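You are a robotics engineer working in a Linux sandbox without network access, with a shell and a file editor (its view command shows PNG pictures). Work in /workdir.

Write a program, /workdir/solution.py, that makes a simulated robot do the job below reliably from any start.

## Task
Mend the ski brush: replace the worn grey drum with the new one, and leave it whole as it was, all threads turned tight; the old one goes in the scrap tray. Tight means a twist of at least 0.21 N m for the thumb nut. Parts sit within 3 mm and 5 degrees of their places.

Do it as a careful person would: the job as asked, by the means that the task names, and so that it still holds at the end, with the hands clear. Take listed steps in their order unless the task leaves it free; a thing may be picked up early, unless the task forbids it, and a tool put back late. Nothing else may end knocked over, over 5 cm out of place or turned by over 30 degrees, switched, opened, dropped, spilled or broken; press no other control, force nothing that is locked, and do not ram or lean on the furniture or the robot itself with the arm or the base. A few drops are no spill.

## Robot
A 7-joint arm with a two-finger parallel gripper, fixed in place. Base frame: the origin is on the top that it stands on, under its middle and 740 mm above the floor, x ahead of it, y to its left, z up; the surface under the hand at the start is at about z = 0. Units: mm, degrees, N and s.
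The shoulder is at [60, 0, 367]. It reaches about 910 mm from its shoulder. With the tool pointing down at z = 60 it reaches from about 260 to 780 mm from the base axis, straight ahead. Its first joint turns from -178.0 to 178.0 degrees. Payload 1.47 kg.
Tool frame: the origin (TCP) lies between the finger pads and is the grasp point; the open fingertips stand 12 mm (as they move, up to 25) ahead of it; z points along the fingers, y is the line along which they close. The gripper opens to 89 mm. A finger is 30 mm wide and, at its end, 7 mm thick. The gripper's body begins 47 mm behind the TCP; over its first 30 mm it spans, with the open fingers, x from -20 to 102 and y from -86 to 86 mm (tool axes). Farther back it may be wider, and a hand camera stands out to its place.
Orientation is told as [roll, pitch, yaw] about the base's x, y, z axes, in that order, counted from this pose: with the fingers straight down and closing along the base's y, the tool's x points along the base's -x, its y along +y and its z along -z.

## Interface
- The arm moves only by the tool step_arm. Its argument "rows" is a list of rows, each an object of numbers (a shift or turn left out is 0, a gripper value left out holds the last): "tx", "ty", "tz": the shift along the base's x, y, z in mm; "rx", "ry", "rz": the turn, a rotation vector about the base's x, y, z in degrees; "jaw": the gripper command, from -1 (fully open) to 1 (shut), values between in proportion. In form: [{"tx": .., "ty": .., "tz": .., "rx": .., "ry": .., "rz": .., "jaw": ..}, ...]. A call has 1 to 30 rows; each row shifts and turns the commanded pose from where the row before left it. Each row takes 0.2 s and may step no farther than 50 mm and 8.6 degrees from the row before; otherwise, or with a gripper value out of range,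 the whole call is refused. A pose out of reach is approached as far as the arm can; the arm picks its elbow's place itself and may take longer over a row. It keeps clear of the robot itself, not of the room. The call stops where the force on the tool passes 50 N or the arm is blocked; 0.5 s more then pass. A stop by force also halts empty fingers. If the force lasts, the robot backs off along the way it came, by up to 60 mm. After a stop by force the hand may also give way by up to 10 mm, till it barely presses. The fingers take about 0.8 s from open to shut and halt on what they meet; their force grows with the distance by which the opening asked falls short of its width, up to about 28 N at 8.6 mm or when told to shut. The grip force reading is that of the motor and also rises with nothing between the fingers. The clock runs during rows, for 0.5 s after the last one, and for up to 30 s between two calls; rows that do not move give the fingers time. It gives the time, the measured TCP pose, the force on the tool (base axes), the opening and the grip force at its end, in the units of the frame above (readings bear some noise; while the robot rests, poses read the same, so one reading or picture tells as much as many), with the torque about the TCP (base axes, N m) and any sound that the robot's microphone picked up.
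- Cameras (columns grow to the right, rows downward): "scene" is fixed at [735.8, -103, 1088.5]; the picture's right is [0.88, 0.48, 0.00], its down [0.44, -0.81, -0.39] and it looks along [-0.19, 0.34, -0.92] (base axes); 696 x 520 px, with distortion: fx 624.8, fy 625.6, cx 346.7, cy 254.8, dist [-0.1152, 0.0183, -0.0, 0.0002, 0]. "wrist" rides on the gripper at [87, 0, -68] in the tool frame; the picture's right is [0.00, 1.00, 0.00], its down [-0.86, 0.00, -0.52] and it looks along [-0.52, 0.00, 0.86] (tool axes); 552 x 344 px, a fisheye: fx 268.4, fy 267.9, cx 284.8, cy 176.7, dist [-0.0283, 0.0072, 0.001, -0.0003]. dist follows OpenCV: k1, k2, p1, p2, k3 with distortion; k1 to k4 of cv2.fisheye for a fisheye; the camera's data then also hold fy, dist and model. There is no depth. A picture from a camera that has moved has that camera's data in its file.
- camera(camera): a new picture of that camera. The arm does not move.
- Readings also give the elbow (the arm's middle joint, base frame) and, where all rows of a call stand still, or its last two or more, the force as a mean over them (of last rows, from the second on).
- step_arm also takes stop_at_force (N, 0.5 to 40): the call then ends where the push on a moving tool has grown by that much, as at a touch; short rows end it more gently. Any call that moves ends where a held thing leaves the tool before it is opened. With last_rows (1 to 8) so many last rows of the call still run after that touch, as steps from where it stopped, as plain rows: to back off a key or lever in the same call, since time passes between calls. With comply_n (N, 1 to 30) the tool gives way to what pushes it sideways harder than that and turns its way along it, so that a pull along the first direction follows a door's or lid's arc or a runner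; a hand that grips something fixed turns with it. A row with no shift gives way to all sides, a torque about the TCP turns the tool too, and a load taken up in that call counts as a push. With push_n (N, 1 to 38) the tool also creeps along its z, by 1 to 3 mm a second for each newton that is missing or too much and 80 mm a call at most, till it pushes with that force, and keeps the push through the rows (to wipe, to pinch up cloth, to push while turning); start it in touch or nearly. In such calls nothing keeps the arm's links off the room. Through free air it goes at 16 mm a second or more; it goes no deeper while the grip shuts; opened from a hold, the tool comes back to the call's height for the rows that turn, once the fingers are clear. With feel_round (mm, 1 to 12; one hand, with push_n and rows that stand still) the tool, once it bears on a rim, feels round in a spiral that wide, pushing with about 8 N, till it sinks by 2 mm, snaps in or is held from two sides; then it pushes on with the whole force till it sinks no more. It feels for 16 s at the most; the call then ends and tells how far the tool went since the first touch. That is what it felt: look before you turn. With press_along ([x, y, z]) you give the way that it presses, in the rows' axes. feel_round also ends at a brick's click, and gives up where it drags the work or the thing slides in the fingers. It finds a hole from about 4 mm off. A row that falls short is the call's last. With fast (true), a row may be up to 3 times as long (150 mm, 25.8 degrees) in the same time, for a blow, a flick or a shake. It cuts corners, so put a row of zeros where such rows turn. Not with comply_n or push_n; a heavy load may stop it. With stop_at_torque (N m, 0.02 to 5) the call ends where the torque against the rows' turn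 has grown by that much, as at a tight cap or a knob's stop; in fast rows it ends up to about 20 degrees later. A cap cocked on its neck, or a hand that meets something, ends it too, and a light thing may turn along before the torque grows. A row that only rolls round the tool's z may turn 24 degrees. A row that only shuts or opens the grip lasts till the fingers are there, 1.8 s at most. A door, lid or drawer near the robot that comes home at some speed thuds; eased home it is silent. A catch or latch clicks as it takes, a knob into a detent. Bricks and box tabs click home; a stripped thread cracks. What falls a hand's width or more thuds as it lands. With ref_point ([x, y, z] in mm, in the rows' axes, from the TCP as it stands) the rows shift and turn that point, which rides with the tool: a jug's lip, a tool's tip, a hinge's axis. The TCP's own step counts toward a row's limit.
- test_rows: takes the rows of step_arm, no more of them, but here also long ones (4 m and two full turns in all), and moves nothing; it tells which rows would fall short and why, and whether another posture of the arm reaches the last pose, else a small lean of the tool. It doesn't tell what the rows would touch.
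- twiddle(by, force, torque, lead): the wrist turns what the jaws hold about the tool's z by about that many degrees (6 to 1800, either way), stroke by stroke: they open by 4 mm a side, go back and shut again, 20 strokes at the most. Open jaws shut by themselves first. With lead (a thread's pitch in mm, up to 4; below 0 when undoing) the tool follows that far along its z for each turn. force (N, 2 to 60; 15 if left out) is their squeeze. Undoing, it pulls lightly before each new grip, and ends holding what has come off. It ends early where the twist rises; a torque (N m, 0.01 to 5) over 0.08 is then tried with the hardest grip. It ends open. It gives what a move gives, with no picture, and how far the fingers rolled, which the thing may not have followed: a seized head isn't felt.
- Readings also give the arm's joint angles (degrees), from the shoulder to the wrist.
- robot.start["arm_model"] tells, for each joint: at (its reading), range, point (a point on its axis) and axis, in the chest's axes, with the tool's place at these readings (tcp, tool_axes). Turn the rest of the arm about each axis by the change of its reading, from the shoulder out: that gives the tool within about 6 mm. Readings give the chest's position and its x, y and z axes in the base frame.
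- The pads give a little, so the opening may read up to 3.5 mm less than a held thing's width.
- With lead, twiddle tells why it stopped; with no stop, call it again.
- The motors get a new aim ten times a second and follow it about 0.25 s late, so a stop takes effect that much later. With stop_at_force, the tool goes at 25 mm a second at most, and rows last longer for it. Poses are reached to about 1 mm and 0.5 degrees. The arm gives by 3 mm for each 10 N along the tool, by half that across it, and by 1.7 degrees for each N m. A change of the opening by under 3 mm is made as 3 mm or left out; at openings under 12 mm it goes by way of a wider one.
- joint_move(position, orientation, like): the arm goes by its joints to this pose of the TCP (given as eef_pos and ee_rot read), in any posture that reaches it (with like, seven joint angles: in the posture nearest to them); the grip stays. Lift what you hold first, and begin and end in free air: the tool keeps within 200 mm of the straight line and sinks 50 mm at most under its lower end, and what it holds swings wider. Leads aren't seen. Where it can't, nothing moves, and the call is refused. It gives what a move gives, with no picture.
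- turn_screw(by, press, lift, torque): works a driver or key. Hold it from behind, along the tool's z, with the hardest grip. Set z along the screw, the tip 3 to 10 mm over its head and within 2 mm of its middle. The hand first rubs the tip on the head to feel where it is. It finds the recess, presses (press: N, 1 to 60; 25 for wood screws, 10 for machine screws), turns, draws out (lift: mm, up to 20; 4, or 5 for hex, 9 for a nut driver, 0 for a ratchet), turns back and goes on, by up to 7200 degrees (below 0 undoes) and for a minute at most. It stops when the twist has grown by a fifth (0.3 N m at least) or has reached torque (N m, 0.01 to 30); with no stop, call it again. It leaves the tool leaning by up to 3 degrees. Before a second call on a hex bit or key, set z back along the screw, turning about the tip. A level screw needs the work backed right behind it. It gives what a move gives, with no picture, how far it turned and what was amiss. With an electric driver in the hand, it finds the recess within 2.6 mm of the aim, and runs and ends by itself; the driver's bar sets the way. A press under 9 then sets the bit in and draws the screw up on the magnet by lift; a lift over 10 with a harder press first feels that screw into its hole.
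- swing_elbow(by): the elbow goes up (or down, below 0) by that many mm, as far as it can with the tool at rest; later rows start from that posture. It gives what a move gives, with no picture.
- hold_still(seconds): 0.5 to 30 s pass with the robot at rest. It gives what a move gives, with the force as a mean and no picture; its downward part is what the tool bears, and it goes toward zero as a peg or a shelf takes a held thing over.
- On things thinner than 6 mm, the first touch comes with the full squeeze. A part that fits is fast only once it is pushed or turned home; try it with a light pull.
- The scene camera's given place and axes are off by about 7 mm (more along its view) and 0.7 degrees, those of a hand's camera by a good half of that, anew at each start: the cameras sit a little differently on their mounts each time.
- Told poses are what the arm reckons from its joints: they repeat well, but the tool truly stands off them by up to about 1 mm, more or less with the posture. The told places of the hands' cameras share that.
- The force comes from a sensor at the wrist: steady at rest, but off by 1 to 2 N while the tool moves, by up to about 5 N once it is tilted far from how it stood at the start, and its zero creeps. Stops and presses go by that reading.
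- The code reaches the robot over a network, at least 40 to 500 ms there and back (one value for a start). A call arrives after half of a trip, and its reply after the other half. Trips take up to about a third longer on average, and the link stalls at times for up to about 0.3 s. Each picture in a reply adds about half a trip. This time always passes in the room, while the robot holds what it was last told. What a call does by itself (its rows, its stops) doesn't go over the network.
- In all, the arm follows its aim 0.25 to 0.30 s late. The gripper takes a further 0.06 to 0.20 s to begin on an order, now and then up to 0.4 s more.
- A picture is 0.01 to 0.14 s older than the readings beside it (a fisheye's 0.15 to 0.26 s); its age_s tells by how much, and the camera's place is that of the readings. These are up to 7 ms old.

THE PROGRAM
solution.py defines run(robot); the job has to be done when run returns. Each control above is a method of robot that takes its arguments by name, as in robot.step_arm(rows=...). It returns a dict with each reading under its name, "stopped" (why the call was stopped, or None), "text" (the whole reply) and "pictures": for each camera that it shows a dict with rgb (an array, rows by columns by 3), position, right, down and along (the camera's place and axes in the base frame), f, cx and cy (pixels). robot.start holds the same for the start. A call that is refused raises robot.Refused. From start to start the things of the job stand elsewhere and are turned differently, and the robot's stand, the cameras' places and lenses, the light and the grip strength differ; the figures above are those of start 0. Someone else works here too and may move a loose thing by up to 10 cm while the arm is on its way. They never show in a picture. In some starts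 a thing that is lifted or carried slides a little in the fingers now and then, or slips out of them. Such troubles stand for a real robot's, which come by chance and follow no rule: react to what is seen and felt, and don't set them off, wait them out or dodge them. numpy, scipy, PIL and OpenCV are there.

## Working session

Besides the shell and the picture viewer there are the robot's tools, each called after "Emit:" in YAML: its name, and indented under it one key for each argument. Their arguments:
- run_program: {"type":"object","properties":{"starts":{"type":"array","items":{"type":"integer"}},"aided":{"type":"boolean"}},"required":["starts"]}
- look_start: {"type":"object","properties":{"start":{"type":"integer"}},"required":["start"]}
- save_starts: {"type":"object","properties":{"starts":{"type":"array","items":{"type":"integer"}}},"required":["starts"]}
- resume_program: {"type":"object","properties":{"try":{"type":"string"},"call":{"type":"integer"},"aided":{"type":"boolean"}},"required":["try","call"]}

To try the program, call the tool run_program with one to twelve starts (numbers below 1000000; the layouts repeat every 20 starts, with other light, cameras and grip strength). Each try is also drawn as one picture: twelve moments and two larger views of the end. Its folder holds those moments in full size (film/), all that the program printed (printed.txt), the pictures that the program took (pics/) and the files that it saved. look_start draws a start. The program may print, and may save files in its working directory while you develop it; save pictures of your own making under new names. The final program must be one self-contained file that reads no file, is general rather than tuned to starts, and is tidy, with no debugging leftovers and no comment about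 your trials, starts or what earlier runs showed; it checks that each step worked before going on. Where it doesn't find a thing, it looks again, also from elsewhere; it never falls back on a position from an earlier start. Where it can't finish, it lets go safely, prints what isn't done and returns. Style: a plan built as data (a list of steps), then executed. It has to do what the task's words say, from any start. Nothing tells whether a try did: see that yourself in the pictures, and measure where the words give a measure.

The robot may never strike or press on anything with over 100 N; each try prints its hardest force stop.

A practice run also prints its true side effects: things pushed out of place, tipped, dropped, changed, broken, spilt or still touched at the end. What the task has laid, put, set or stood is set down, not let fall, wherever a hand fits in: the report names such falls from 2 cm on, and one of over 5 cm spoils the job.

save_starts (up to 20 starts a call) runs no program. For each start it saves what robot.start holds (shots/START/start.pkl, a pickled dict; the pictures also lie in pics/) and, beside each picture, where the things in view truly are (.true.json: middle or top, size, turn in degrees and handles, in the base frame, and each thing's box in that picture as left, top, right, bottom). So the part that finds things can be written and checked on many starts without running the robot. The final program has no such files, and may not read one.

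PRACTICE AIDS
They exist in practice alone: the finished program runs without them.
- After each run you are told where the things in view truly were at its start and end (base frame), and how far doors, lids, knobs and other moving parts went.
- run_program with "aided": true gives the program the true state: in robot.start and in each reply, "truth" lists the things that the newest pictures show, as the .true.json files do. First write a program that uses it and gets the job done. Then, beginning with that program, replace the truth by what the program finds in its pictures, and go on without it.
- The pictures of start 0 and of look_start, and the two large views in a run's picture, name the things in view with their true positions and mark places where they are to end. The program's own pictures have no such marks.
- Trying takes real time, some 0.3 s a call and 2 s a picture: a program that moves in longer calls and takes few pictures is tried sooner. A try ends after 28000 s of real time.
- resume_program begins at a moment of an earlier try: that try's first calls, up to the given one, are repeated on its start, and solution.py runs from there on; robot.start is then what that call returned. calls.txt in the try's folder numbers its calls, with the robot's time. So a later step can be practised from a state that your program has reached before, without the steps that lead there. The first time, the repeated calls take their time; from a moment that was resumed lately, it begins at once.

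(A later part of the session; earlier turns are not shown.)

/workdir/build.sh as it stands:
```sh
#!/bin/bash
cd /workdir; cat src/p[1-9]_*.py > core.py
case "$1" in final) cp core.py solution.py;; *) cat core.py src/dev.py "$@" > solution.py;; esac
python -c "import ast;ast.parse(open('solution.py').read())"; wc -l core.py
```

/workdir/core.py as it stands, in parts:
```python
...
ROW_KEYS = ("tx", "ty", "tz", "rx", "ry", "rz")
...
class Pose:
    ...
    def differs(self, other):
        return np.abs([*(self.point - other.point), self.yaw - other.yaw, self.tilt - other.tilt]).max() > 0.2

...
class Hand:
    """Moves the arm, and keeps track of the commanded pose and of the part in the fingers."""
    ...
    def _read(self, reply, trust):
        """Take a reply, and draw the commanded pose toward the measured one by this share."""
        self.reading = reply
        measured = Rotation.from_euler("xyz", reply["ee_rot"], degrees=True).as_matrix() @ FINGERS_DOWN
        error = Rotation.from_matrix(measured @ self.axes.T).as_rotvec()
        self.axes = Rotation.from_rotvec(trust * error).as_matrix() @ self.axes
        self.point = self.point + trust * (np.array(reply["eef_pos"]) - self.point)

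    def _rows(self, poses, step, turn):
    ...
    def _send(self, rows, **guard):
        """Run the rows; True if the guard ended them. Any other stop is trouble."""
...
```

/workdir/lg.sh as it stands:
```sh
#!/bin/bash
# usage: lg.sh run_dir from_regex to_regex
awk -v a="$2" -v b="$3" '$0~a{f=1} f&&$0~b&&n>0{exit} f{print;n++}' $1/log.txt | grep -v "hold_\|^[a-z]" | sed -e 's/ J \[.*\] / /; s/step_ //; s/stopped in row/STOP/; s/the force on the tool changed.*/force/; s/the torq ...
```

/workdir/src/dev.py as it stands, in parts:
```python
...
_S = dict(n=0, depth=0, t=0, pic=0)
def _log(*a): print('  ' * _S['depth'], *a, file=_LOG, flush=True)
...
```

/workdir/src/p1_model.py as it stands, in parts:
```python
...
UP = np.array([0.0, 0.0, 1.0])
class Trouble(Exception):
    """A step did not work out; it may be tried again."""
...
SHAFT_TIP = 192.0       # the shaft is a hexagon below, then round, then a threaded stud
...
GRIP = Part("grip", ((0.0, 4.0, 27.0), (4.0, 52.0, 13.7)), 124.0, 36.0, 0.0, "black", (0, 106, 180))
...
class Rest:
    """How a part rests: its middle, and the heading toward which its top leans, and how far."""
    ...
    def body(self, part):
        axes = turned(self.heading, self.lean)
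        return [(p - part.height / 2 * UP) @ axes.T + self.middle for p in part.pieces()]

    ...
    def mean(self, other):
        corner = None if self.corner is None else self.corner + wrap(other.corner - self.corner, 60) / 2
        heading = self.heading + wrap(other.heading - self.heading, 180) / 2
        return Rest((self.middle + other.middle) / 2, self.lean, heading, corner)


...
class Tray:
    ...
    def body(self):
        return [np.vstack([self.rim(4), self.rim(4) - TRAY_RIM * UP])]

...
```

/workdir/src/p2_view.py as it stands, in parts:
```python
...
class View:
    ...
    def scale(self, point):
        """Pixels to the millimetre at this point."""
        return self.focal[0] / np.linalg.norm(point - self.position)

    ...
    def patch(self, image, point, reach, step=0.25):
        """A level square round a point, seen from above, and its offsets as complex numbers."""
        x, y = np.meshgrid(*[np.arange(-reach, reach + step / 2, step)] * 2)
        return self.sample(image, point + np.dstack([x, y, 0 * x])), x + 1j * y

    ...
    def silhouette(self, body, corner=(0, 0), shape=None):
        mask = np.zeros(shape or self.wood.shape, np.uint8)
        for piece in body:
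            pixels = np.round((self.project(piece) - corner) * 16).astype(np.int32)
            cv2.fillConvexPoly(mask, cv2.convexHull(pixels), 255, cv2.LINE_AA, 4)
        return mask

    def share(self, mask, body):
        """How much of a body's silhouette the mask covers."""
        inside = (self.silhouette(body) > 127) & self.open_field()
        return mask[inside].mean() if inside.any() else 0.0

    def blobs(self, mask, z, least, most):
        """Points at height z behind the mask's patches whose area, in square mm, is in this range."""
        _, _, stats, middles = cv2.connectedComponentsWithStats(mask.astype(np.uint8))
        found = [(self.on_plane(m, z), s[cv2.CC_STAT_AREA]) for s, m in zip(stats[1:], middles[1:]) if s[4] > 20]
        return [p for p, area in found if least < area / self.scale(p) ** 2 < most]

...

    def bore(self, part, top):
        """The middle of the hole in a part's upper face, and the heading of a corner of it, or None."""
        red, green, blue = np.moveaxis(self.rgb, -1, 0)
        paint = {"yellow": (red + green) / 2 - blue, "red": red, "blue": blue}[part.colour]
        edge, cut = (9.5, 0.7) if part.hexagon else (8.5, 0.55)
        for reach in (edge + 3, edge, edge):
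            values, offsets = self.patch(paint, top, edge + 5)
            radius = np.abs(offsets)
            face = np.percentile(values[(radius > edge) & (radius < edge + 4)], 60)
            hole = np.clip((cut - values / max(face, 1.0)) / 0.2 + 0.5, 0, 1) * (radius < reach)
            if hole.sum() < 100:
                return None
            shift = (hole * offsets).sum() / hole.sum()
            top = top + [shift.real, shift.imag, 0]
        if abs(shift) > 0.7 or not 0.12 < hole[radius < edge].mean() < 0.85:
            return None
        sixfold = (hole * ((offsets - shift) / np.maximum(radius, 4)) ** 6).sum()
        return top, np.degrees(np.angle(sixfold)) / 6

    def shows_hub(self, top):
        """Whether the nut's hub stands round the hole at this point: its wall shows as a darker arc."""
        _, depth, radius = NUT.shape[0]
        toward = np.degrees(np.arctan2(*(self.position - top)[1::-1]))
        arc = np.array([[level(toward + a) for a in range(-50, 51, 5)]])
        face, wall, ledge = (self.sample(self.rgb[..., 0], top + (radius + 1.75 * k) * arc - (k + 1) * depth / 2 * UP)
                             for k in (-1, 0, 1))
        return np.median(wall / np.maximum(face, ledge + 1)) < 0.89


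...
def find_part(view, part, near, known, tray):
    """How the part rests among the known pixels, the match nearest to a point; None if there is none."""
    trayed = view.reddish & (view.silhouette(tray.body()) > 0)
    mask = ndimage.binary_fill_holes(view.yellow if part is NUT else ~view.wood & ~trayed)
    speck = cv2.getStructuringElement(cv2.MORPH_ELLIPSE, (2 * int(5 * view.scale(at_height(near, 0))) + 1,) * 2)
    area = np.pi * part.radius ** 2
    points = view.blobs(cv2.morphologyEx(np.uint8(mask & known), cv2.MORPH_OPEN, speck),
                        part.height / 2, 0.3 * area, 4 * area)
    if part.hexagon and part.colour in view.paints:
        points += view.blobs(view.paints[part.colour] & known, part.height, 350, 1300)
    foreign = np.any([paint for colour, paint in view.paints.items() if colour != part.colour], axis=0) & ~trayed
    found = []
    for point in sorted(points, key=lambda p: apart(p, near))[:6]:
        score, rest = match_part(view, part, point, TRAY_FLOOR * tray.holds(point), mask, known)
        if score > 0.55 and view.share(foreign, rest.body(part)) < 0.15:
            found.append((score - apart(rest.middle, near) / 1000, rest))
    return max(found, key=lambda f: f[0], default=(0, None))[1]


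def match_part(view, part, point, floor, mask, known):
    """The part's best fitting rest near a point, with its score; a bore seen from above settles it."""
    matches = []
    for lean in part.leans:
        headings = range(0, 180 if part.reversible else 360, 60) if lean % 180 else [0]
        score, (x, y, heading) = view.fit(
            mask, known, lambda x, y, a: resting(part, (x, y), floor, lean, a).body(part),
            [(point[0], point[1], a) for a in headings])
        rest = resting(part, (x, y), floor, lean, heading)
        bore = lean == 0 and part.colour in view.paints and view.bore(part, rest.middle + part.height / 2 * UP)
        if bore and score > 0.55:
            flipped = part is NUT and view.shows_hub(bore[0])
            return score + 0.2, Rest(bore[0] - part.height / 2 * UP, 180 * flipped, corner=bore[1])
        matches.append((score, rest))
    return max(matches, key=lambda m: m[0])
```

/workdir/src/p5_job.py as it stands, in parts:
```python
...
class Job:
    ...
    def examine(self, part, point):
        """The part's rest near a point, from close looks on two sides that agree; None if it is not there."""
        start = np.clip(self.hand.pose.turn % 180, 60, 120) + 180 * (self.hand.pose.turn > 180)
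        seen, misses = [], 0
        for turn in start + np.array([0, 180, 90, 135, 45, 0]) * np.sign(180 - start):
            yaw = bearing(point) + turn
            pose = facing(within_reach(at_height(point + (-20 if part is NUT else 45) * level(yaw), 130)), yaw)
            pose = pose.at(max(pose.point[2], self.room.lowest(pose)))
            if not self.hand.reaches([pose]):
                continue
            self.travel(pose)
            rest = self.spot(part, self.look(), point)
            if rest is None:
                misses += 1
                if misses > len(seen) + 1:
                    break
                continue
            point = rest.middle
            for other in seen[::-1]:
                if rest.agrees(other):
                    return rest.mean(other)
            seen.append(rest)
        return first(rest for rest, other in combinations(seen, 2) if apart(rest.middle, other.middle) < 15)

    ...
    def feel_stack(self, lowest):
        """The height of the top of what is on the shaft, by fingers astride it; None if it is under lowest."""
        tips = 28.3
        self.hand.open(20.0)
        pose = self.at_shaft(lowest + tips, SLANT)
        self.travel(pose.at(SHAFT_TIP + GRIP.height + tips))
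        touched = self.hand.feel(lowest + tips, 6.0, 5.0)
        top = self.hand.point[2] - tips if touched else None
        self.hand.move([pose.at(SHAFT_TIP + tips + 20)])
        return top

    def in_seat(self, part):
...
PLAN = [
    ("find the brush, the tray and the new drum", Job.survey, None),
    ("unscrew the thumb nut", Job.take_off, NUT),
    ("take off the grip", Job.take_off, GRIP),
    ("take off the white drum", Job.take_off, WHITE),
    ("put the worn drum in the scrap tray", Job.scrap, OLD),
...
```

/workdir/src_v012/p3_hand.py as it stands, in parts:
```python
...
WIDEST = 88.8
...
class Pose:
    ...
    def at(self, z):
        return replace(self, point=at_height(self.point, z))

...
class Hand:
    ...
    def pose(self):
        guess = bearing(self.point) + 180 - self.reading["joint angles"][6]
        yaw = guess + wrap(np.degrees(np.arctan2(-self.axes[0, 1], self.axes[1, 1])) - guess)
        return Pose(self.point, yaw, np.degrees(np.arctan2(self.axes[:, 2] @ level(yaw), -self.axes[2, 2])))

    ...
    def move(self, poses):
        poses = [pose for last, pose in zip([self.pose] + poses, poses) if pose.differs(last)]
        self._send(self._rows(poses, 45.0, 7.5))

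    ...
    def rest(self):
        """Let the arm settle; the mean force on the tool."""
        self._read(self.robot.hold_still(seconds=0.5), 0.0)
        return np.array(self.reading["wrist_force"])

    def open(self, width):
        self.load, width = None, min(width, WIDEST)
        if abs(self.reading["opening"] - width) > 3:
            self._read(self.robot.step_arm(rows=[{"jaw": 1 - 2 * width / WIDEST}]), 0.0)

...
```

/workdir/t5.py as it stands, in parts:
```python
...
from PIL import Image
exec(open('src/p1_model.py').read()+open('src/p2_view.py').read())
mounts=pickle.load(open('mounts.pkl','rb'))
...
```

View /workdir/v/a.png

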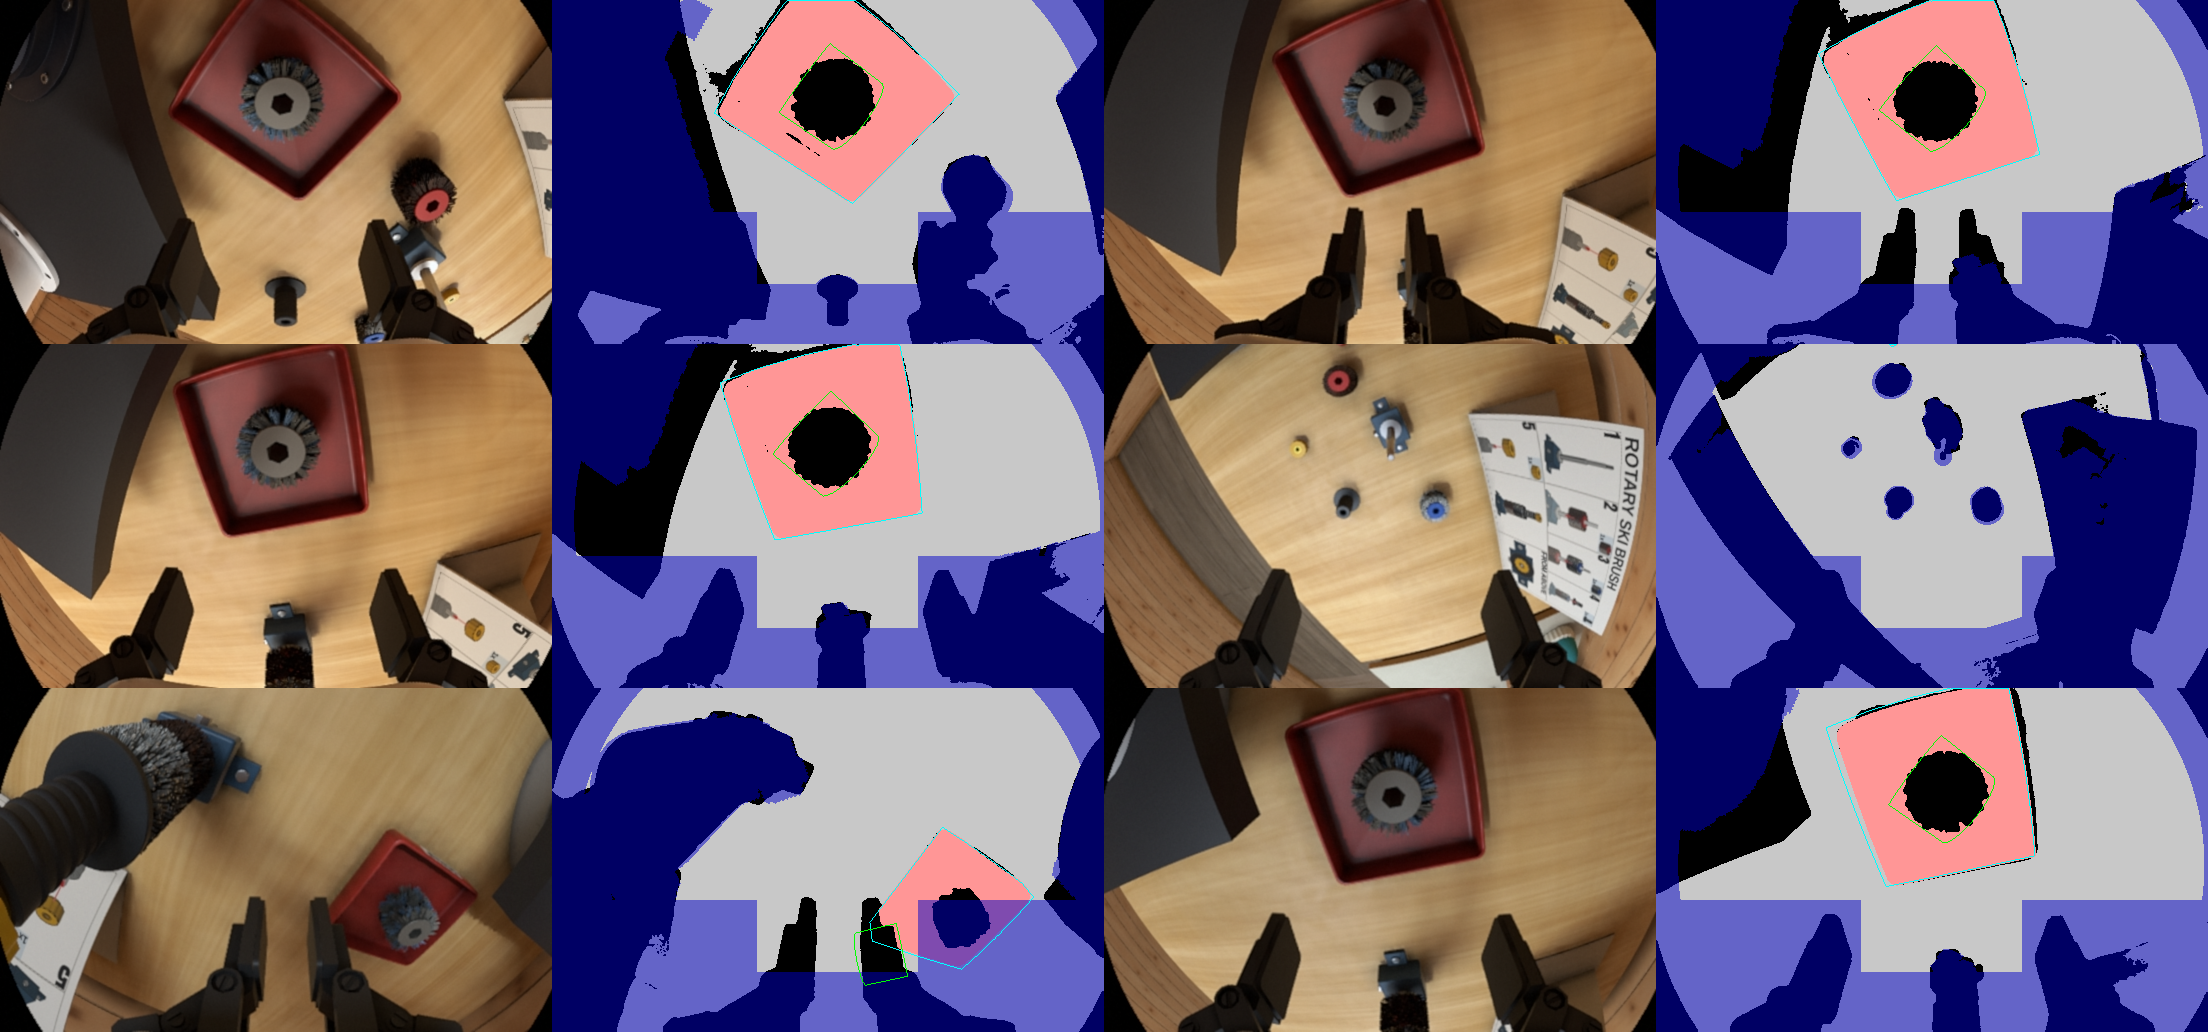

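```bash
cd /workdir && cat > ed.py <<'E'
def sub(f, a, b):
    f='/workdir/src/'+f
    s=open(f).read(); assert s.count(a)==1, (f, a, s.count(a)); open(f,'w').write(s.replace(a,b))
def span(f, a, b, new):
    f='/workdir/src/'+f
    s=open(f).read(); assert s.count(a)==1, (f,a,s.count(a)); i=s.index(a); j=s.index(b,i+1) if b else len(s)
    open(f,'w').write(s[:i]+new+s[j:])
M,V,H,R,J='p1_model.py','p2_view.py','p3_hand.py','p4_room.py','p5_job.py'
E
python - <<'E'
from ed import *
span(V,'    def bore(','    def shows_hub','''    def bore(self, part, top):
        """The middle of the hole in a part's upper face, and the heading of a corner of it, or None."""
        red, green, blue = np.moveaxis(self.rgb, -1, 0)
        paint = {"yellow": (red + green) / 2 - blue, "red": red, "blue": blue, "grey": green}[part.colour]
        edge, cut = (9.5, 0.7) if part.hexagon else (8.5, 0.55)
        for reach in (edge + 3, edge, edge):
            values, offsets = self.patch(paint, top, edge + 5)
            radius = np.abs(offsets)
            ring = (radius > edge) & (radius < edge + 4)
            darkness = np.clip((cut - values / max(np.percentile(values[ring], 60), 1.0)) / 0.2 + 0.5, 0, 1)
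            hole = darkness * (radius < reach)
            if hole.sum() < 100:
                return None
            shift = (hole * offsets).sum() / hole.sum()
            top = top + [shift.real, shift.imag, 0]
        if abs(shift) > 0.7 or not 0.12 + 2 * darkness[ring].mean() < hole[radius < edge].mean() < 0.85:
            return None
        sixfold = (hole * ((offsets - shift) / np.maximum(radius, 4)) ** 6).sum()
        return top, np.degrees(np.angle(sixfold)) / 6

''')
sub(V,'''        bore = lean == 0 and part.colour in view.paints and view.bore(''','''        bore = lean == 0 and part is not GRIP and view.bore(''')
sub(V,'''Rest(bore[0] - part.height / 2 * UP, 180 * flipped, corner=bore[1])''','''Rest(bore[0] - part.height / 2 * UP, 180 if flipped else 0, corner=bore[1])''')
sub(V,'''        if score > 0.55 and view.share(foreign, rest.body(part)) < 0.15:
''','''        body = rest.body(part)
        if score > 0.55 and view.share(foreign, body) < 0.15 and view.share_round(mask, body) < 0.45:
''')
sub(V,'''    def blobs(''','''    def share_round(self, mask, body):
        """How much of a band 10 mm wide round a body's silhouette the mask covers."""
        distance = ndimage.distance_transform_edt(self.silhouette(body) < 128) / self.scale(body[0].mean(0))
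        band = (distance > 2) & (distance < 12)
        return mask[band].mean() if band.any() else 1.0

    def blobs(''')
sub(J,'''        self.hand.move([pose.at(SHAFT_TIP + tips + 20)])
''','''        self.hand.move([pose.at(SHAFT_TIP + tips + 20)])
        self.hand.open(WIDEST)
''')
sub(J,'''        seen, misses = [], 0
''','''        seen, misses = [], 0
        self.hand.open(WIDEST)
''')
sub(J,'''        self.hand.move([pose.at(SHAFT_TIP + tips + 20)])
        self.hand.open(WIDEST)
''','''        self.hand.move([pose.at(SHAFT_TIP + tips + 20)])
''')
E
./build.sh; python t10.py runs/012_start{17,19,2,5,7,4} | awk '{print}' | cut -c1-110 | grep -v "0) err [01]\.[0-9] "; grep -h -A8 "> grasp  worn" runs/012_*/log.txt | grep "{'n': 2}" | grep -o "op [0-9.]*" | xargs
```

```text
1124 core.py
012_start17/pics/222_scene.png old 0.0 camdist 952 -> (array([ 201., -148.,   25.]), 0) err 9.9 | was Rest([52
012_start17/pics/226_wrist.png old 0.0 camdist 387 -> (array([ 215., -144.,   32.]), 90) err 5.2 | was None
012_start17/pics/230_wrist.png old 0.0 camdist 355 -> None err None | was None
012_start17/pics/234_wrist.png old 0.0 camdist 152 -> None err None | was Rest([-165.3  -79.9   27.5] l90 h95 
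012_start17/pics/238_wrist.png old 0.0 camdist 345 -> None err None | was None
012_start17/pics/242_wrist.png old 0.0 camdist 420 -> None err None | was None
012_start17/pics/431_wrist.png old 0.0 camdist 203 -> (array([ 283., -192.,   28.]), 90) err 85.3 | was Rest([
012_start17/pics/435_wrist.png old 0.0 camdist 207 -> (array([ 205., -142.,   25.]), 0) err 8.0 | was Rest([ 2
012_start17/pics/459_wrist.png old 0.0 camdist 114 -> None err None | was None
012_start17/pics/464_wrist.png old 0.0 camdist 114 -> None err None | was None
012_start17/pics/465_scene.png old 0.0 camdist 952 -> (array([ 201., -148.,   25.]), 0) err 10.1 | was Rest([ 
012_start19/pics/378_wrist.png old 0.0 camdist 269 -> (array([-10., 292.,  25.]), 0) err 2.3 | was None
012_start2/pics/241_wrist.png white 0.0 camdist 133 -> (array([405., 190.,  21.]), 0) err 2.2 | was Rest([405.
012_start4/pics/146_wrist.png nut 180.0 camdist 395 -> (array([479., 483.,  16.]), 90) err 403.3 | was None
012_start4/pics/151_wrist.png nut 180.0 camdist 316 -> None err None | was None
012_start4/pics/152_scene.png nut 180.0 camdist 567 -> (array([717., 140.,   9.]), 180) err 16.3 | was Rest([7
012_start4/pics/178_wrist.png nut -1 camdist 0 -> (array([710., 156.,   9.]), 180) err None | was Rest([710.1 
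012_start4/pics/183_wrist.png nut -1 camdist 0 -> (array([710., 157.,   9.]), 0) err None | was Rest([710.2 15
012_start4/pics/201_wrist.png nut -1 camdist 0 -> (array([531., 205.,   9.]), 0) err None | was Rest([530.8 20
012_start4/pics/206_wrist.png nut -1 camdist 0 -> (array([531., 206.,   9.]), 180) err None | was Rest([530.9 
op 54.5 op 54.1 op 54.4 op 54.1 op 85.6 op 54.8 op 53.6
```

```bash
cd /workdir && cat > src/x_drop.py <<'E'

# ---- fault injection: let go of held parts on the way
_rng = None
_left = {}
_plain_move = Hand.move
def _dropping_move(self, poses):
    part = self.load
    key = (part and part.name, _S.get('step'))
    if part and len(poses) > 3 and _left.setdefault(key, int(_rng.random() < _P)) > 0:
        _left[key] -= 1
        rows = self._rows([p for l, p in zip([self.pose] + poses, poses) if p.differs(l)], 45.0, 7.5)
        heights = self.point[2] + np.cumsum([r[2] for r in rows])
        weights = np.where(heights > 150, 2.0, 1.0); weights[-1] = 0
        k = _rng.choice(len(rows), p=weights / weights.sum())
        if k: self._send(rows[:k])
        _log('INJECT drop', part.name, self.point)
        try:
            self.robot.step_arm(rows=[{**dict(zip(ROW_KEYS, (0.4 * rows[k]).tolist())), 'jaw': 1 - 2 * min(self.gripped + 12, 88) / WIDEST}] * 2 + [{}] * 2)
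        except self.robot.Refused: pass
        self._read(self.robot.step_arm(rows=[{'jaw': 1.0}, {}]), 1.0)
        if not self.holding:
            print('injected', part.name, 'z', round(self.point[2]))
            raise Trouble('dropped')
    _plain_move(self, poses)
Hand.move = _dropping_move
def _stepping(k, f):
    def g(job, part):
        _S['step'] = k
        if k == 5 and _S['nocorner'] and 'done5' not in _S: job.corner = None; _S['done5'] = 1; print('corner forgotten')
        return f(job, part)
    return g
PLAN[:] = [(w, _stepping(k, s), p) for k, (w, s, p) in enumerate(PLAN)]
_P = 0.75
_dev_run = run
def run(robot):
    global _rng
    _rng = np.random.default_rng(int(robot.start['pictures']['scene']['rgb'][::7, ::7].sum()))
    _S['nocorner'] = _rng.random() < 0.6
    _dev_run(robot)
E
./build.sh src/x_drop.py
```

```text
1124 core.py
```

Emit:
run_program:
  starts: [3,6,9,11,12,13,14,15]
  aided: true

```text
start 3: the program ran to its end; ended at 1806 s after 1125 calls; force stops 0; side effects: roto worn was dropped, not set down; picture: runs/013_start3/film.png
truly, at the start (base frame, mm): new drum middle [611.0, 233.0, 21.0], turned 139.0 degrees; white nylon drum middle [480.0, 120.0, 103.0], turned 0.0 degrees; brush grip middle [480.0, 120.0, 150.0], turned 0.0 degrees; thumb nut middle [480.0, 120.0, 185.0], turned 0.0 degrees; worn grey drum middle [480.0, 120.0, 61.0], turned 0.0 degrees; roto scrap top [250.0, 160.0, 4.0], turned 0.0 degrees
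truly, at the end (base frame, mm): 
injected thumb nut z 208
unscrew the thumb nut: dropped
injected grip z 242
take off the grip: dropped
injected white drum z 92
take off the white drum: dropped
injected worn drum z 162
put the worn drum in the scrap tray: dropped
corner forgotten
injected new drum z 235
put on the new drum: dropped
injected white drum z 93
put on the white drum: dropped
put on the grip: the grip does not stand free
put on the grip: the grip does not stand free
put on the grip: the grip does not stand free
put on the grip: the grip slipped out of the fingers
injected grip z 76
put on the grip: dropped
put on the grip: the grip does not stand free
put on the grip: the grip does not stand free
Not done: put on the grip; screw the thumb nut on tight; see that the worn drum is still in the tray; take the hand away
t 1805.7 calls 1125 pics 153 cpu 110

start 6: the program ran to its end; ended at 2035 s after 1288 calls; force stops 0; side effects: none; picture: runs/013_start6/film.png
truly, at the start (base frame, mm): new drum middle [499.0, 123.0, 21.0], turned -99.0 degrees; white nylon drum middle [380.0, 270.0, 103.0], turned 0.0 degrees; brush grip middle [380.0, 270.0, 150.0], turned 0.0 degrees; thumb nut middle [380.0, 270.0, 185.0], turned 0.0 degrees; worn grey drum middle [380.0, 270.0, 61.0], turned 0.0 degrees; roto scrap top [150.0, 310.0, 4.0], turned 0.0 degrees
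truly, at the end (base frame, mm): new drum middle [380.0, 270.0, 61.0], turned 57.0 degrees; white nylon drum middle [380.0, 270.0, 103.0], turned -5.0 degrees; brush grip middle [547.0, 236.0, 20.0], turned 92.0 degrees; thumb nut middle [327.0, 109.0, 9.0], turned 26.0 degrees; worn grey drum middle [156.0, 296.0, 32.0], turned 124.0 degrees; roto scrap top [150.0, 310.0, 4.0], turned 0.0 degrees; leaflet middle [546.0, 460.0, 133.0], turned -15.0 degrees
injected thumb nut z 261
unscrew the thumb nut: dropped
injected grip z 270
take off the grip: dropped
injected white drum z 120
take off the white drum: dropped
injected worn drum z 176
put the worn drum in the scrap tray: dropped
injected new drum z 85
put on the new drum: dropped
injected white drum z 106
put on the white drum: dropped
put on the grip: the grip does not stand free
put on the grip: the grip does not stand free
put on the grip: the grip does not stand free
put on the grip: the grip does not stand free
put on the grip: the grip does not stand free
put on the grip: the grip does not stand free
put on the grip: the grip does not stand free
Not done: put on the grip; screw the thumb nut on tight; see that the worn drum is still in the tray; take the hand away
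t 2034.9 calls 1288 pics 174 cpu 130

start 9: the program ran to its end; ended at 902 s after 562 calls; force stops 0; side effects: none; picture: runs/013_start9/film.png
truly, at the start (base frame, mm): new drum middle [567.0, 86.0, 21.0], turned -170.0 degrees; white nylon drum middle [480.0, 170.0, 103.0], turned 0.0 degrees; brush grip middle [480.0, 170.0, 150.0], turned 0.0 degrees; thumb nut middle [480.0, 170.0, 185.0], turned 0.0 degrees; worn grey drum middle [480.0, 170.0, 61.0], turned 0.0 degrees; roto scrap top [250.0, 210.0, 4.0], turned 0.0 degrees; leaflet middle [543.0, 462.0, 133.0], turned 0.0 degrees; scrap tray middle [250.0, 210.0, 13.0], turned 0.0 degrees
truly, at the end (base frame, mm): new drum middle [480.0, 170.0, 61.0], turned 56.0 degrees; white nylon drum middle [480.0, 170.0, 103.0], turned 116.0 degrees; brush grip middle [481.0, 170.0, 150.0], turned 156.0 degrees; thumb nut middle [367.0, 44.0, 9.0], turned -36.0 degrees; worn grey drum middle [245.0, 219.0, 25.0], turned 53.0 degrees; roto scrap top [247.0, 220.0, 4.0], turned 5.0 degrees; scrap tray middle [247.0, 220.0, 13.0], turned 5.0 degrees
injected thumb nut z 262
unscrew the thumb nut: dropped
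injected grip z 270
take off the grip: dropped
take off the grip: the fingers met something over the grip
injected white drum z 106
take off the white drum: dropped
injected grip z 109
put on the grip: dropped
put on the grip: the grip slipped out of the fingers
injected thumb nut z 62
screw the thumb nut on tight: dropped
screw the thumb nut on tight: the hand has no room at the shaft
screw the thumb nut on tight: the hand has no room at the shaft
screw the thumb nut on tight: the hand has no room at the shaft
screw the thumb nut on tight: the hand has no room at the shaft
screw the thumb nut on tight: the hand has no room at the shaft
screw the thumb nut on tight: the hand has no room at the shaft
Not done: screw the thumb nut on tight; see that the worn drum is still in the tray; take the hand away
t 901.4 calls 562 pics 66 cpu 35

start 11: the program ran to its end; ended at 1020 s after 617 calls; force stops 0; side effects: roto worn was dropped, not set down; picture: runs/013_start11/film.png
truly, at the start (base frame, mm): new drum middle [517.0, 118.0, 21.0], turned -113.0 degrees; white nylon drum middle [380.0, 270.0, 103.0], turned 0.0 degrees; brush grip middle [380.0, 270.0, 150.0], turned 0.0 degrees; thumb nut middle [380.0, 270.0, 185.0], turned 0.0 degrees; worn grey drum middle [380.0, 270.0, 61.0], turned 0.0 degrees; roto scrap top [150.0, 310.0, 4.0], turned 0.0 degrees; scrap tray middle [150.0, 310.0, 13.0], turned 0.0 degrees
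truly, at the end (base frame, mm): new drum middle [380.0, 270.0, 61.0], turned -113.0 degrees; white nylon drum middle [380.0, 270.0, 103.0], turned -114.0 degrees; brush grip middle [380.0, 270.0, 150.0], turned -42.0 degrees; thumb nut middle [380.0, 270.0, 185.0], turned -70.0 degrees; worn grey drum middle [179.0, 307.0, 32.0], turned 105.0 degrees; roto scrap top [144.0, 312.0, 4.0], turned 0.0 degrees; scrap tray middle [144.0, 312.0, 13.0], turned 0.0 degrees
injected grip z 185
take off the grip: dropped
injected white drum z 243
take off the white drum: dropped
injected worn drum z 267
put the worn drum in the scrap tray: dropped
injected new drum z 226
put on the new drum: dropped
injected white drum z 261
put on the white drum: dropped
injected thumb nut z 166
screw the thumb nut on tight: dropped
screw the thumb nut on tight: the thumb nut does not stand free
The brush is mended and the worn drum is in the scrap tray.
t 1019.9 calls 617 pics 70 cpu 37

start 12: the program ran to its end; ended at 963 s after 574 calls; force stops 0; side effects: none; picture: runs/013_start12/film.png
truly, at the start (base frame, mm): new drum middle [395.0, -11.0, 21.0], turned 168.0 degrees; white nylon drum middle [480.0, 170.0, 103.0], turned 0.0 degrees; brush grip middle [480.0, 170.0, 150.0], turned 0.0 degrees; thumb nut middle [480.0, 170.0, 185.0], turned 0.0 degrees; worn grey drum middle [480.0, 170.0, 61.0], turned 0.0 degrees; roto scrap top [250.0, 210.0, 4.0], turned 0.0 degrees
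truly, at the end (base frame, mm): new drum middle [480.0, 170.0, 61.0], turned 126.0 degrees; white nylon drum middle [480.0, 170.0, 103.0], turned -177.0 degrees; brush grip middle [479.0, 170.0, 150.0], turned -146.0 degrees; thumb nut middle [480.0, 170.0, 185.0], turned -72.0 degrees; worn grey drum middle [251.0, 210.0, 32.0], turned -41.0 degrees; roto scrap top [250.0, 211.0, 4.0], turned 0.0 degrees; scrap tray middle [250.0, 211.0, 13.0], turned 0.0 degrees
injected thumb nut z 151
unscrew the thumb nut: dropped
injected grip z 158
take off the grip: dropped
injected white drum z 267
take off the white drum: dropped
injected worn drum z 180
put the worn drum in the scrap tray: dropped
injected new drum z 87
put on the new drum: dropped
put on the new drum: the arm did not get there: out of reach
put on the new drum: the arm did not get there: out of reach
injected grip z 271
put on the grip: dropped
The brush is mended and the worn drum is in the scrap tray.
t 962.5 calls 574 pics 61 cpu 36

start 13: the program ran to its end; ended at 774 s after 474 calls; force stops 0; side effects: none; picture: runs/013_start13/film.png
truly, at the start (base frame, mm): new drum middle [576.0, 220.0, 21.0], turned -98.0 degrees; white nylon drum middle [430.0, 270.0, 103.0], turned 0.0 degrees; brush grip middle [430.0, 270.0, 150.0], turned 0.0 degrees; thumb nut middle [430.0, 270.0, 185.0], turned 0.0 degrees; worn grey drum middle [430.0, 270.0, 61.0], turned 0.0 degrees; roto scrap top [200.0, 310.0, 4.0], turned 0.0 degrees
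truly, at the end (base frame, mm): new drum middle [430.0, 270.0, 61.0], turned 66.0 degrees; white nylon drum middle [430.0, 270.0, 103.0], turned 65.0 degrees; brush grip middle [430.0, 271.0, 150.0], turned 10.0 degrees; thumb nut middle [430.0, 270.0, 185.0], turned -145.0 degrees; worn grey drum middle [198.0, 303.0, 25.0], turned -1.0 degrees; roto scrap top [200.0, 310.0, 4.0], turned 0.0 degrees; scrap tray middle [200.0, 310.0, 13.0], turned 0.0 degrees
injected thumb nut z 262
unscrew the thumb nut: dropped
injected white drum z 120
take off the white drum: dropped
corner forgotten
injected new drum z 267
put on the new drum: dropped
injected white drum z 144
put on the white drum: dropped
injected grip z 217
put on the grip: dropped
injected thumb nut z 150
screw the thumb nut on tight: dropped
The brush is mended and the worn drum is in the scrap tray.
t 774.0 calls 474 pics 47 cpu 23

start 14: the program ran to its end; ended at 897 s after 514 calls; force stops 0; side effects: none; picture: runs/013_start14/film.png
truly, at the start (base frame, mm): new drum middle [586.0, 73.0, 21.0], turned 89.0 degrees; white nylon drum middle [480.0, 220.0, 103.0], turned 0.0 degrees; brush grip middle [480.0, 220.0, 150.0], turned 0.0 degrees; thumb nut middle [480.0, 220.0, 185.0], turned 0.0 degrees; worn grey drum middle [480.0, 220.0, 61.0], turned 0.0 degrees; roto scrap top [250.0, 260.0, 4.0], turned 0.0 degrees; scrap tray middle [250.0, 260.0, 13.0], turned 0.0 degrees
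truly, at the end (base frame, mm): new drum middle [480.0, 220.0, 61.0], turned 122.0 degrees; white nylon drum middle [480.0, 220.0, 103.0], turned 118.0 degrees; brush grip middle [480.0, 220.0, 150.0], turned 42.0 degrees; thumb nut middle [480.0, 220.0, 185.0], turned -173.0 degrees; worn grey drum middle [245.0, 263.0, 25.0], turned -10.0 degrees; roto scrap top [250.0, 260.0, 4.0], turned 0.0 degrees; scrap tray middle [250.0, 260.0, 13.0], turned 0.0 degrees
injected grip z 241
take off the grip: dropped
injected white drum z 267
take off the white drum: dropped
injected worn drum z 260
put the worn drum in the scrap tray: dropped
injected new drum z 224
put on the new drum: dropped
injected white drum z 267
put on the white drum: dropped
injected grip z 270
put on the grip: dropped
injected thumb nut z 261
screw the thumb nut on tight: dropped
The brush is mended and the worn drum is in the scrap tray.
t 896.5 calls 514 pics 58 cpu 39

start 15: the program ran to its end; ended at 1782 s after 1193 calls; force stops 0; side effects: roto nut on the floor; picture: runs/013_start15/film.png
truly, at the start (base frame, mm): new drum middle [528.0, 122.0, 21.0], turned -54.0 degrees; white nylon drum middle [430.0, 220.0, 103.0], turned 0.0 degrees; brush grip middle [430.0, 220.0, 150.0], turned 0.0 degrees; thumb nut middle [430.0, 220.0, 185.0], turned 0.0 degrees; worn grey drum middle [430.0, 220.0, 61.0], turned 0.0 degrees; roto scrap top [200.0, 260.0, 4.0], turned 0.0 degrees; scrap tray middle [200.0, 260.0, 13.0], turned 0.0 degrees; purple grip wax tin middle [10.0, 590.0, 28.0], turned 54.0 degrees; blue grip wax tin middle [-60.0, 580.0, 28.0], turned 41.0 degrees
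truly, at the end (base frame, mm): new drum middle [528.0, 122.0, 21.0], turned -54.0 degrees; white nylon drum middle [430.0, 220.0, 103.0], turned 0.0 degrees; brush grip middle [430.0, 220.0, 150.0], turned 0.0 degrees; worn grey drum middle [430.0, 220.0, 61.0], turned 0.0 degrees; roto scrap top [200.0, 260.0, 4.0], turned 0.0 degrees; leaflet middle [534.0, 414.0, 133.0], turned 12.0 degrees
injected thumb nut z 198
unscrew the thumb nut: dropped
unscrew the thumb nut: the thumb nut is not to be found
unscrew the thumb nut: the thumb nut is not to be found
unscrew the thumb nut: the thumb nut is not to be found
unscrew the thumb nut: the thumb nut is not to be found
unscrew the thumb nut: the thumb nut is not to be found
unscrew the thumb nut: the thumb nut is not to be found
Not done: unscrew the thumb nut; take off the grip; take off the white drum; put the worn drum in the scrap tray; put on the new drum; put on the white drum; put on the grip; screw the thumb nut on tight; see that the worn drum is still in the tray; take the hand away
t 1782.3 calls 1193 pics 302 cpu 125
```

```bash
cd /workdir; cat > lg2.sh <<'E'
#!/bin/bash
# compact log without plain moves; usage: lg2.sh run from to [part]
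./lg.sh $1 "$2" "$3" 400 | grep -v "^# [0-9]* {n: [0-9]*} .*op [0-9.]* $" | sed -E "s/^# ([0-9]+) camera (\w+) pic ([0-9]+).*(${4:-zzz}\[[^]]*\]y[-0-9.]*t[0-9]*).*/#\1 \2 p\3 \4/; s/^# ([0-9]+) camera (\w+) pic ([0-9]+).*/#\1 \2 p\3/" | cut -c1-150
E
chmod +x lg2.sh; ./lg2.sh runs/013_start6 "STEP 7 " "STEP 8 " grip | head -70
```

```text
STEP 7 after call 353
> put_on  grip
> find  grip
> examine  grip [546.  235.1  26. ]
#358 wrist p38 grip[546.0, 236.0, 20.0]y92.0t104
< spot Rest([546.  235.5  20.3] l106 h196 cNone)
#362 wrist p39 grip[546.0, 236.0, 20.0]y92.0t104
< spot Rest([545.  234.9  20.3] l106 h196 cNone)
< examine Rest([545.5 235.2  20.3] l106 h196 cNone)
< find Rest([545.5 235.2  20.3] l106 h196 cNone)
> put_right  grip Rest([545.5 235.2  20.3] l106 h196 cNone)
> swing_up  grip Rest([545.5 235.2  20.3] l106 h196 cNone)
< swing_up False
> grasp_anyhow  grip Rest([545.5 235.2  20.3] l106 h196 cNone)
> grasp  grip Rest([545.5 235.2  20.3] l106 h196 cNone) Pose([545.5 235.2  35.5] d170 t0) (12.0, 75.0)
#366 wrist p40 grip[546.0, 236.0, 20.0]y92.0t104
# 367 {force: 6.0, n: 12} t 598.6 [545.9, 235.4, 35.2] [0.0, -0.3, -164.3] F [-0.4, 0.4, -0.5] Mz -0.01 op 88.8 
> lift  grip
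# 369 {force: 12.0, n: 3} t 601.5 [545.8, 235.2, 50.1] [0.0, -0.3, -164.3] F [-0.2, 0.3, -0.5] Mz -0.01 op 27.5 
< grasp_anyhow Pose([545.5 235.2  35.5] d170 t0)
< parking Pose([546.  235.1  35.5] d170 t0)
> set_down  grip Pose([546.  235.1  35.5] d170 t0)
# 372 {force: 5.0, n: 16} t 606.6 [546.1, 235.4, 35.1] [0.0, 0.0, -164.2] F [-0.3, 0.6, 0.1] Mz -0.01 op 27.5 STOP 15: force
> release  grip Rest([546.  235.1  26. ] l0.0 h0 cNone)
> find  grip
> examine  grip [546.  235.1  26. ]
#379 wrist p41 grip[547.0, 236.0, 20.0]y92.0t104
< spot Rest([546.4 235.8  20.3] l106 h196 cNone)
#383 wrist p42 grip[547.0, 236.0, 20.0]y92.0t104
< spot Rest([547.1 235.1  20.3] l106 h197 cNone)
< examine Rest([546.8 235.5  20.3] l106 h196 cNone)
< find Rest([546.8 235.5  20.3] l106 h196 cNone)
> put_right  grip Rest([546.8 235.5  20.3] l106 h196 cNone)
> swing_up  grip Rest([546.8 235.5  20.3] l106 h196 cNone)
< swing_up False
> grasp_anyhow  grip Rest([546.8 235.5  20.3] l106 h196 cNone)
> grasp  grip Rest([546.8 235.5  20.3] l106 h196 cNone) Pose([546.8 235.5  35.5] d171 t0) (12.0, 75.0)
#387 wrist p43 grip[547.0, 236.0, 20.0]y92.0t104
# 388 {force: 6.0, n: 12} t 632.5 [547.1, 235.4, 35.0] [-0.2, -0.1, -163.7] F [-0.2, 0.5, -0.3] Mz -0.01 op 88.8 
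> lift  grip
# 390 {force: 12.0, n: 3} t 635.5 [546.4, 235.2, 50.2] [-0.2, -0.1, -163.7] F [-0.3, 0.3, -0.7] Mz -0.01 op 27.2 
< grasp_anyhow Pose([546.8 235.5  35.5] d171 t0)
< parking Pose([546.  235.1  35.5] d170 t0)
> set_down  grip Pose([546.  235.1  35.5] d170 t0)
# 393 {force: 5.0, n: 16} t 640.7 [546.6, 235.2, 35.2] [-0.2, 0.1, -164.2] F [0.0, 0.7, -0.1] Mz -0.01 op 27.2 STOP 15: force
> release  grip Rest([546.  235.1  26. ] l0.0 h0 cNone)
> find  grip
> examine  grip [546.  235.1  26. ]
#400 wrist p44 grip[547.0, 235.0, 20.0]y92.0t104
< spot Rest([546.1 234.9  20.3] l106 h196 cNone)
#404 wrist p45 grip[547.0, 235.0, 20.0]y92.0t104
< spot Rest([541.2 240.8  26. ] l180 h16 cNone)
#408 wrist p46 grip[547.0, 235.0, 20.0]y92.0t104
< spot Rest([545.6 234.8  20.3] l106 h198 cNone)
< examine Rest([545.9 234.9  20.3] l106 h197 cNone)
< find Rest([545.9 234.9  20.3] l106 h197 cNone)
> put_right  grip Rest([545.9 234.9  20.3] l106 h197 cNone)
> swing_up  grip Rest([545.9 234.9  20.3] l106 h197 cNone)
< swing_up False
> grasp_anyhow  grip Rest([545.9 234.9  20.3] l106 h197 cNone)
> grasp  grip Rest([545.9 234.9  20.3] l106 h197 cNone) Pose([545.9 234.9  35.5] d171 t0) (12.0, 75.0)
#412 wrist p47 grip[547.0, 235.0, 20.0]y92.0t104
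# 413 {force: 6.0, n: 12} t 668.9 [545.9, 234.6, 35.6] [-0.1, -0.1, -163.3] F [-0.2, 0.4, -0.6] Mz -0.01 op 88.8 
> lift  grip
# 415 {force: 12.0, n: 3} t 672.0 [546.0, 234.9, 50.8] [0.0, -0.1, -163.3] F [-0.2, 0.4, -0.9] Mz -0.01 op 27.5 
< grasp_anyhow Pose([545.9 234.9  35.5] d171 t0)
< parking Pose([546.  235.1  35.5] d170 t0)
> set_down  grip Pose([546.  235.1  35.5] d170 t0)
# 418 {force: 5.0, n: 16} t 677.0 [546.8, 235.3, 35.5] [0.1, -0.1, -164.3] F [-0.1, 0.5, 0.1] Mz -0.01 op 27.5 STOP 15: force
> release  grip Rest([546.  235.1  26. ] l0.0 h0 cNone)
```

```bash
cd /workdir && grep -n "no room at the shaft" runs/013_start9/log.txt | head -2; awk '/no room at the shaft/{exit} {print}' runs/013_start9/log.txt | tail -6 | cut -c1-330; echo; grep -n "out of reach" runs/013_start12/log.txt | head; awk '/out of reach/{exit} {print}' runs/013_start12/log.txt | tail -14 | cut -c1-260
```

```text
631:     <! at_shaft Trouble('the hand has no room at the shaft')
632:   <! carry_to_shaft Trouble('the hand has no room at the shaft')
     # 425 step_ {'stop_at_force': 6.0, 'n': 7} t 715.9 [373.8, 38.0, 26.8] [0.1, 0.2, -153.0] F [-0.4, -0.5, 0.3] Mz 0.02 op 61.9 J [-25, 42, 44, 136, 109, -29, -127] 
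     # 426 step_ {'n': 2} t 717.5 [374.1, 38.1, 27.0] [0.1, 0.2, -153.0] F [-0.3, -0.6, 0.7] Mz 0.02 op 31.7 J [-25, 42, 44, 136, 109, -29, -127] 
   > carry_to_shaft  thumb nut 184.0 [np.float64(352.0433806150365)]
     > lift  thumb nut
       # 427 step_ {'stop_at_force': 12.0, 'n': 3} t 718.9 [373.8, 38.0, 42.4] [0.2, 0.2, -153.0] F [-0.3, -0.6, -0.1] Mz 0.01 op 31.7 J [-28, 41, 47, 136, 112, -31, -131] 
       # 428 test would fall short: row 2, 3, 4 (row 2: joint 6, 7 at its end (1 is at the shoulder); short by 104.0 mm and 45.0 degrees; another posture of the arm reaches the last pose)

447:   <! lower Trouble('the arm did not get there: out of reach')
448: <! put_on Trouble('the arm did not get there: out of reach')
452:   <! lift Trouble('the arm did not get there: out of reach')
453: <! recover Trouble('the arm did not get there: out of reach')
     # 312 step_ {'stop_at_force': 10.0, 'n': 19} t 497.9 [479.4, 170.2, 152.4] [0.0, -41.6, 107.9] F [-0.2, -0.2, 0.8] Mz -0.03 op 54.7 J [124, -45, -116, 128, 1, 40, 75] stopped in row 4: the force on the tool changed by as much as was asked; the commanded p
     # 313 step_ {'stop_at_force': 24.0, 'n': 29} t 499.5 [479.4, 170.2, 152.4] [0.1, -41.6, 107.9] F [-0.7, -0.4, 0.9] Mz -0.06 op 54.7 J [124, -45, -116, 128, 1, 40, 75] stopped in row 5: the force on the tool changed by as much as was asked; the commanded p
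     # 314 step_ {'n': 1} t 500.4 [479.1, 169.7, 160.0] [0.0, -41.6, 108.0] F [-0.2, 0.1, -0.6] Mz -0.02 op 54.7 J [123, -44, -115, 128, 2, 41, 75] 
     # 315 step_ {'n': 5} t 502.1 [479.0, 169.8, 159.8] [-0.3, -41.9, 143.1] F [-0.2, 0.1, -0.9] Mz -0.02 op 54.7 J [139, -53, -120, 105, -12, 71, 60] 
     # 316 step_ {'stop_at_force': 10.0, 'n': 19} t 503.6 [479.8, 169.9, 151.5] [-0.2, -41.9, 143.2] F [-0.6, -0.2, -0.3] Mz 0.0 op 54.7 J [139, -54, -121, 105, -13, 71, 60] stopped in row 4: the force on the tool changed by as much as was asked; the commanded
     # 317 step_ {'stop_at_force': 24.0, 'n': 29} t 505.2 [480.0, 170.0, 151.5] [0.2, -42.1, 143.2] F [-0.8, -0.3, 0.5] Mz 0.0 op 54.7 J [140, -55, -121, 105, -13, 72, 60] stopped in row 5: the force on the tool changed by as much as was asked; the commanded p
     # 318 step_ {'n': 1} t 506.1 [478.9, 169.7, 159.4] [-0.2, -41.7, 143.0] F [-0.1, -0.4, -0.7] Mz -0.04 op 54.7 J [138, -54, -120, 106, -12, 71, 60] 
     # 319 step_ {'n': 6} t 507.9 [478.9, 170.4, 159.2] [-0.1, -41.7, 100.9] F [0.0, 0.2, -0.4] Mz 0.01 op 54.7 J [120, -44, -113, 133, 3, 34, 79] 
     # 320 step_ {'stop_at_force': 10.0, 'n': 19} t 509.4 [479.4, 170.4, 151.4] [0.0, -41.7, 101.0] F [-0.2, 0.3, 0.6] Mz -0.03 op 54.7 J [121, -45, -115, 133, 2, 33, 78] stopped in row 4: the force on the tool changed by as much as was asked; the commanded po
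     # 321 step_ {'stop_at_force': 24.0, 'n': 29} t 511.0 [479.5, 170.4, 151.4] [0.0, -41.7, 101.0] F [-0.5, 0.2, 0.8] Mz -0.06 op 54.7 J [121, -45, -115, 133, 2, 33, 78] stopped in row 5: the force on the tool changed by as much as was asked; the commanded po
     # 322 step_ {'n': 1} t 511.8 [478.9, 170.0, 159.8] [-0.1, -41.6, 101.0] F [-0.2, -0.1, -0.8] Mz -0.02 op 54.7 J [120, -44, -113, 133, 3, 34, 79] 
     # 323 step_ {'n': 7} t 513.9 [479.4, 169.8, 159.8] [0.3, -41.9, 149.6] F [0.0, -0.3, -1.3] Mz -0.02 op 54.7 J [142, -56, -120, 101, -15, 77, 58] 
     # 324 step_ {'stop_at_force': 10.0, 'n': 19} t 518.4 [479.7, 170.4, 76.4] [-0.1, -41.7, 149.9] F [-1.1, -0.5, 0.4] Mz -0.01 op 54.7 J [146, -64, -126, 99, -21, 70, 56] stopped in row 19: the force on the tool changed by as much as was asked; the commanded
     # 325 step_ {'stop_at_force': 24.0, 'n': 4} t 519.9 [480.0, 170.4, 76.2] [0.1, -42.1, 149.9] F [-4.8, -4.8, 20.8] Mz 0.06 op 54.7 J [146, -64, -127, 99, -21, 71, 56] 
```

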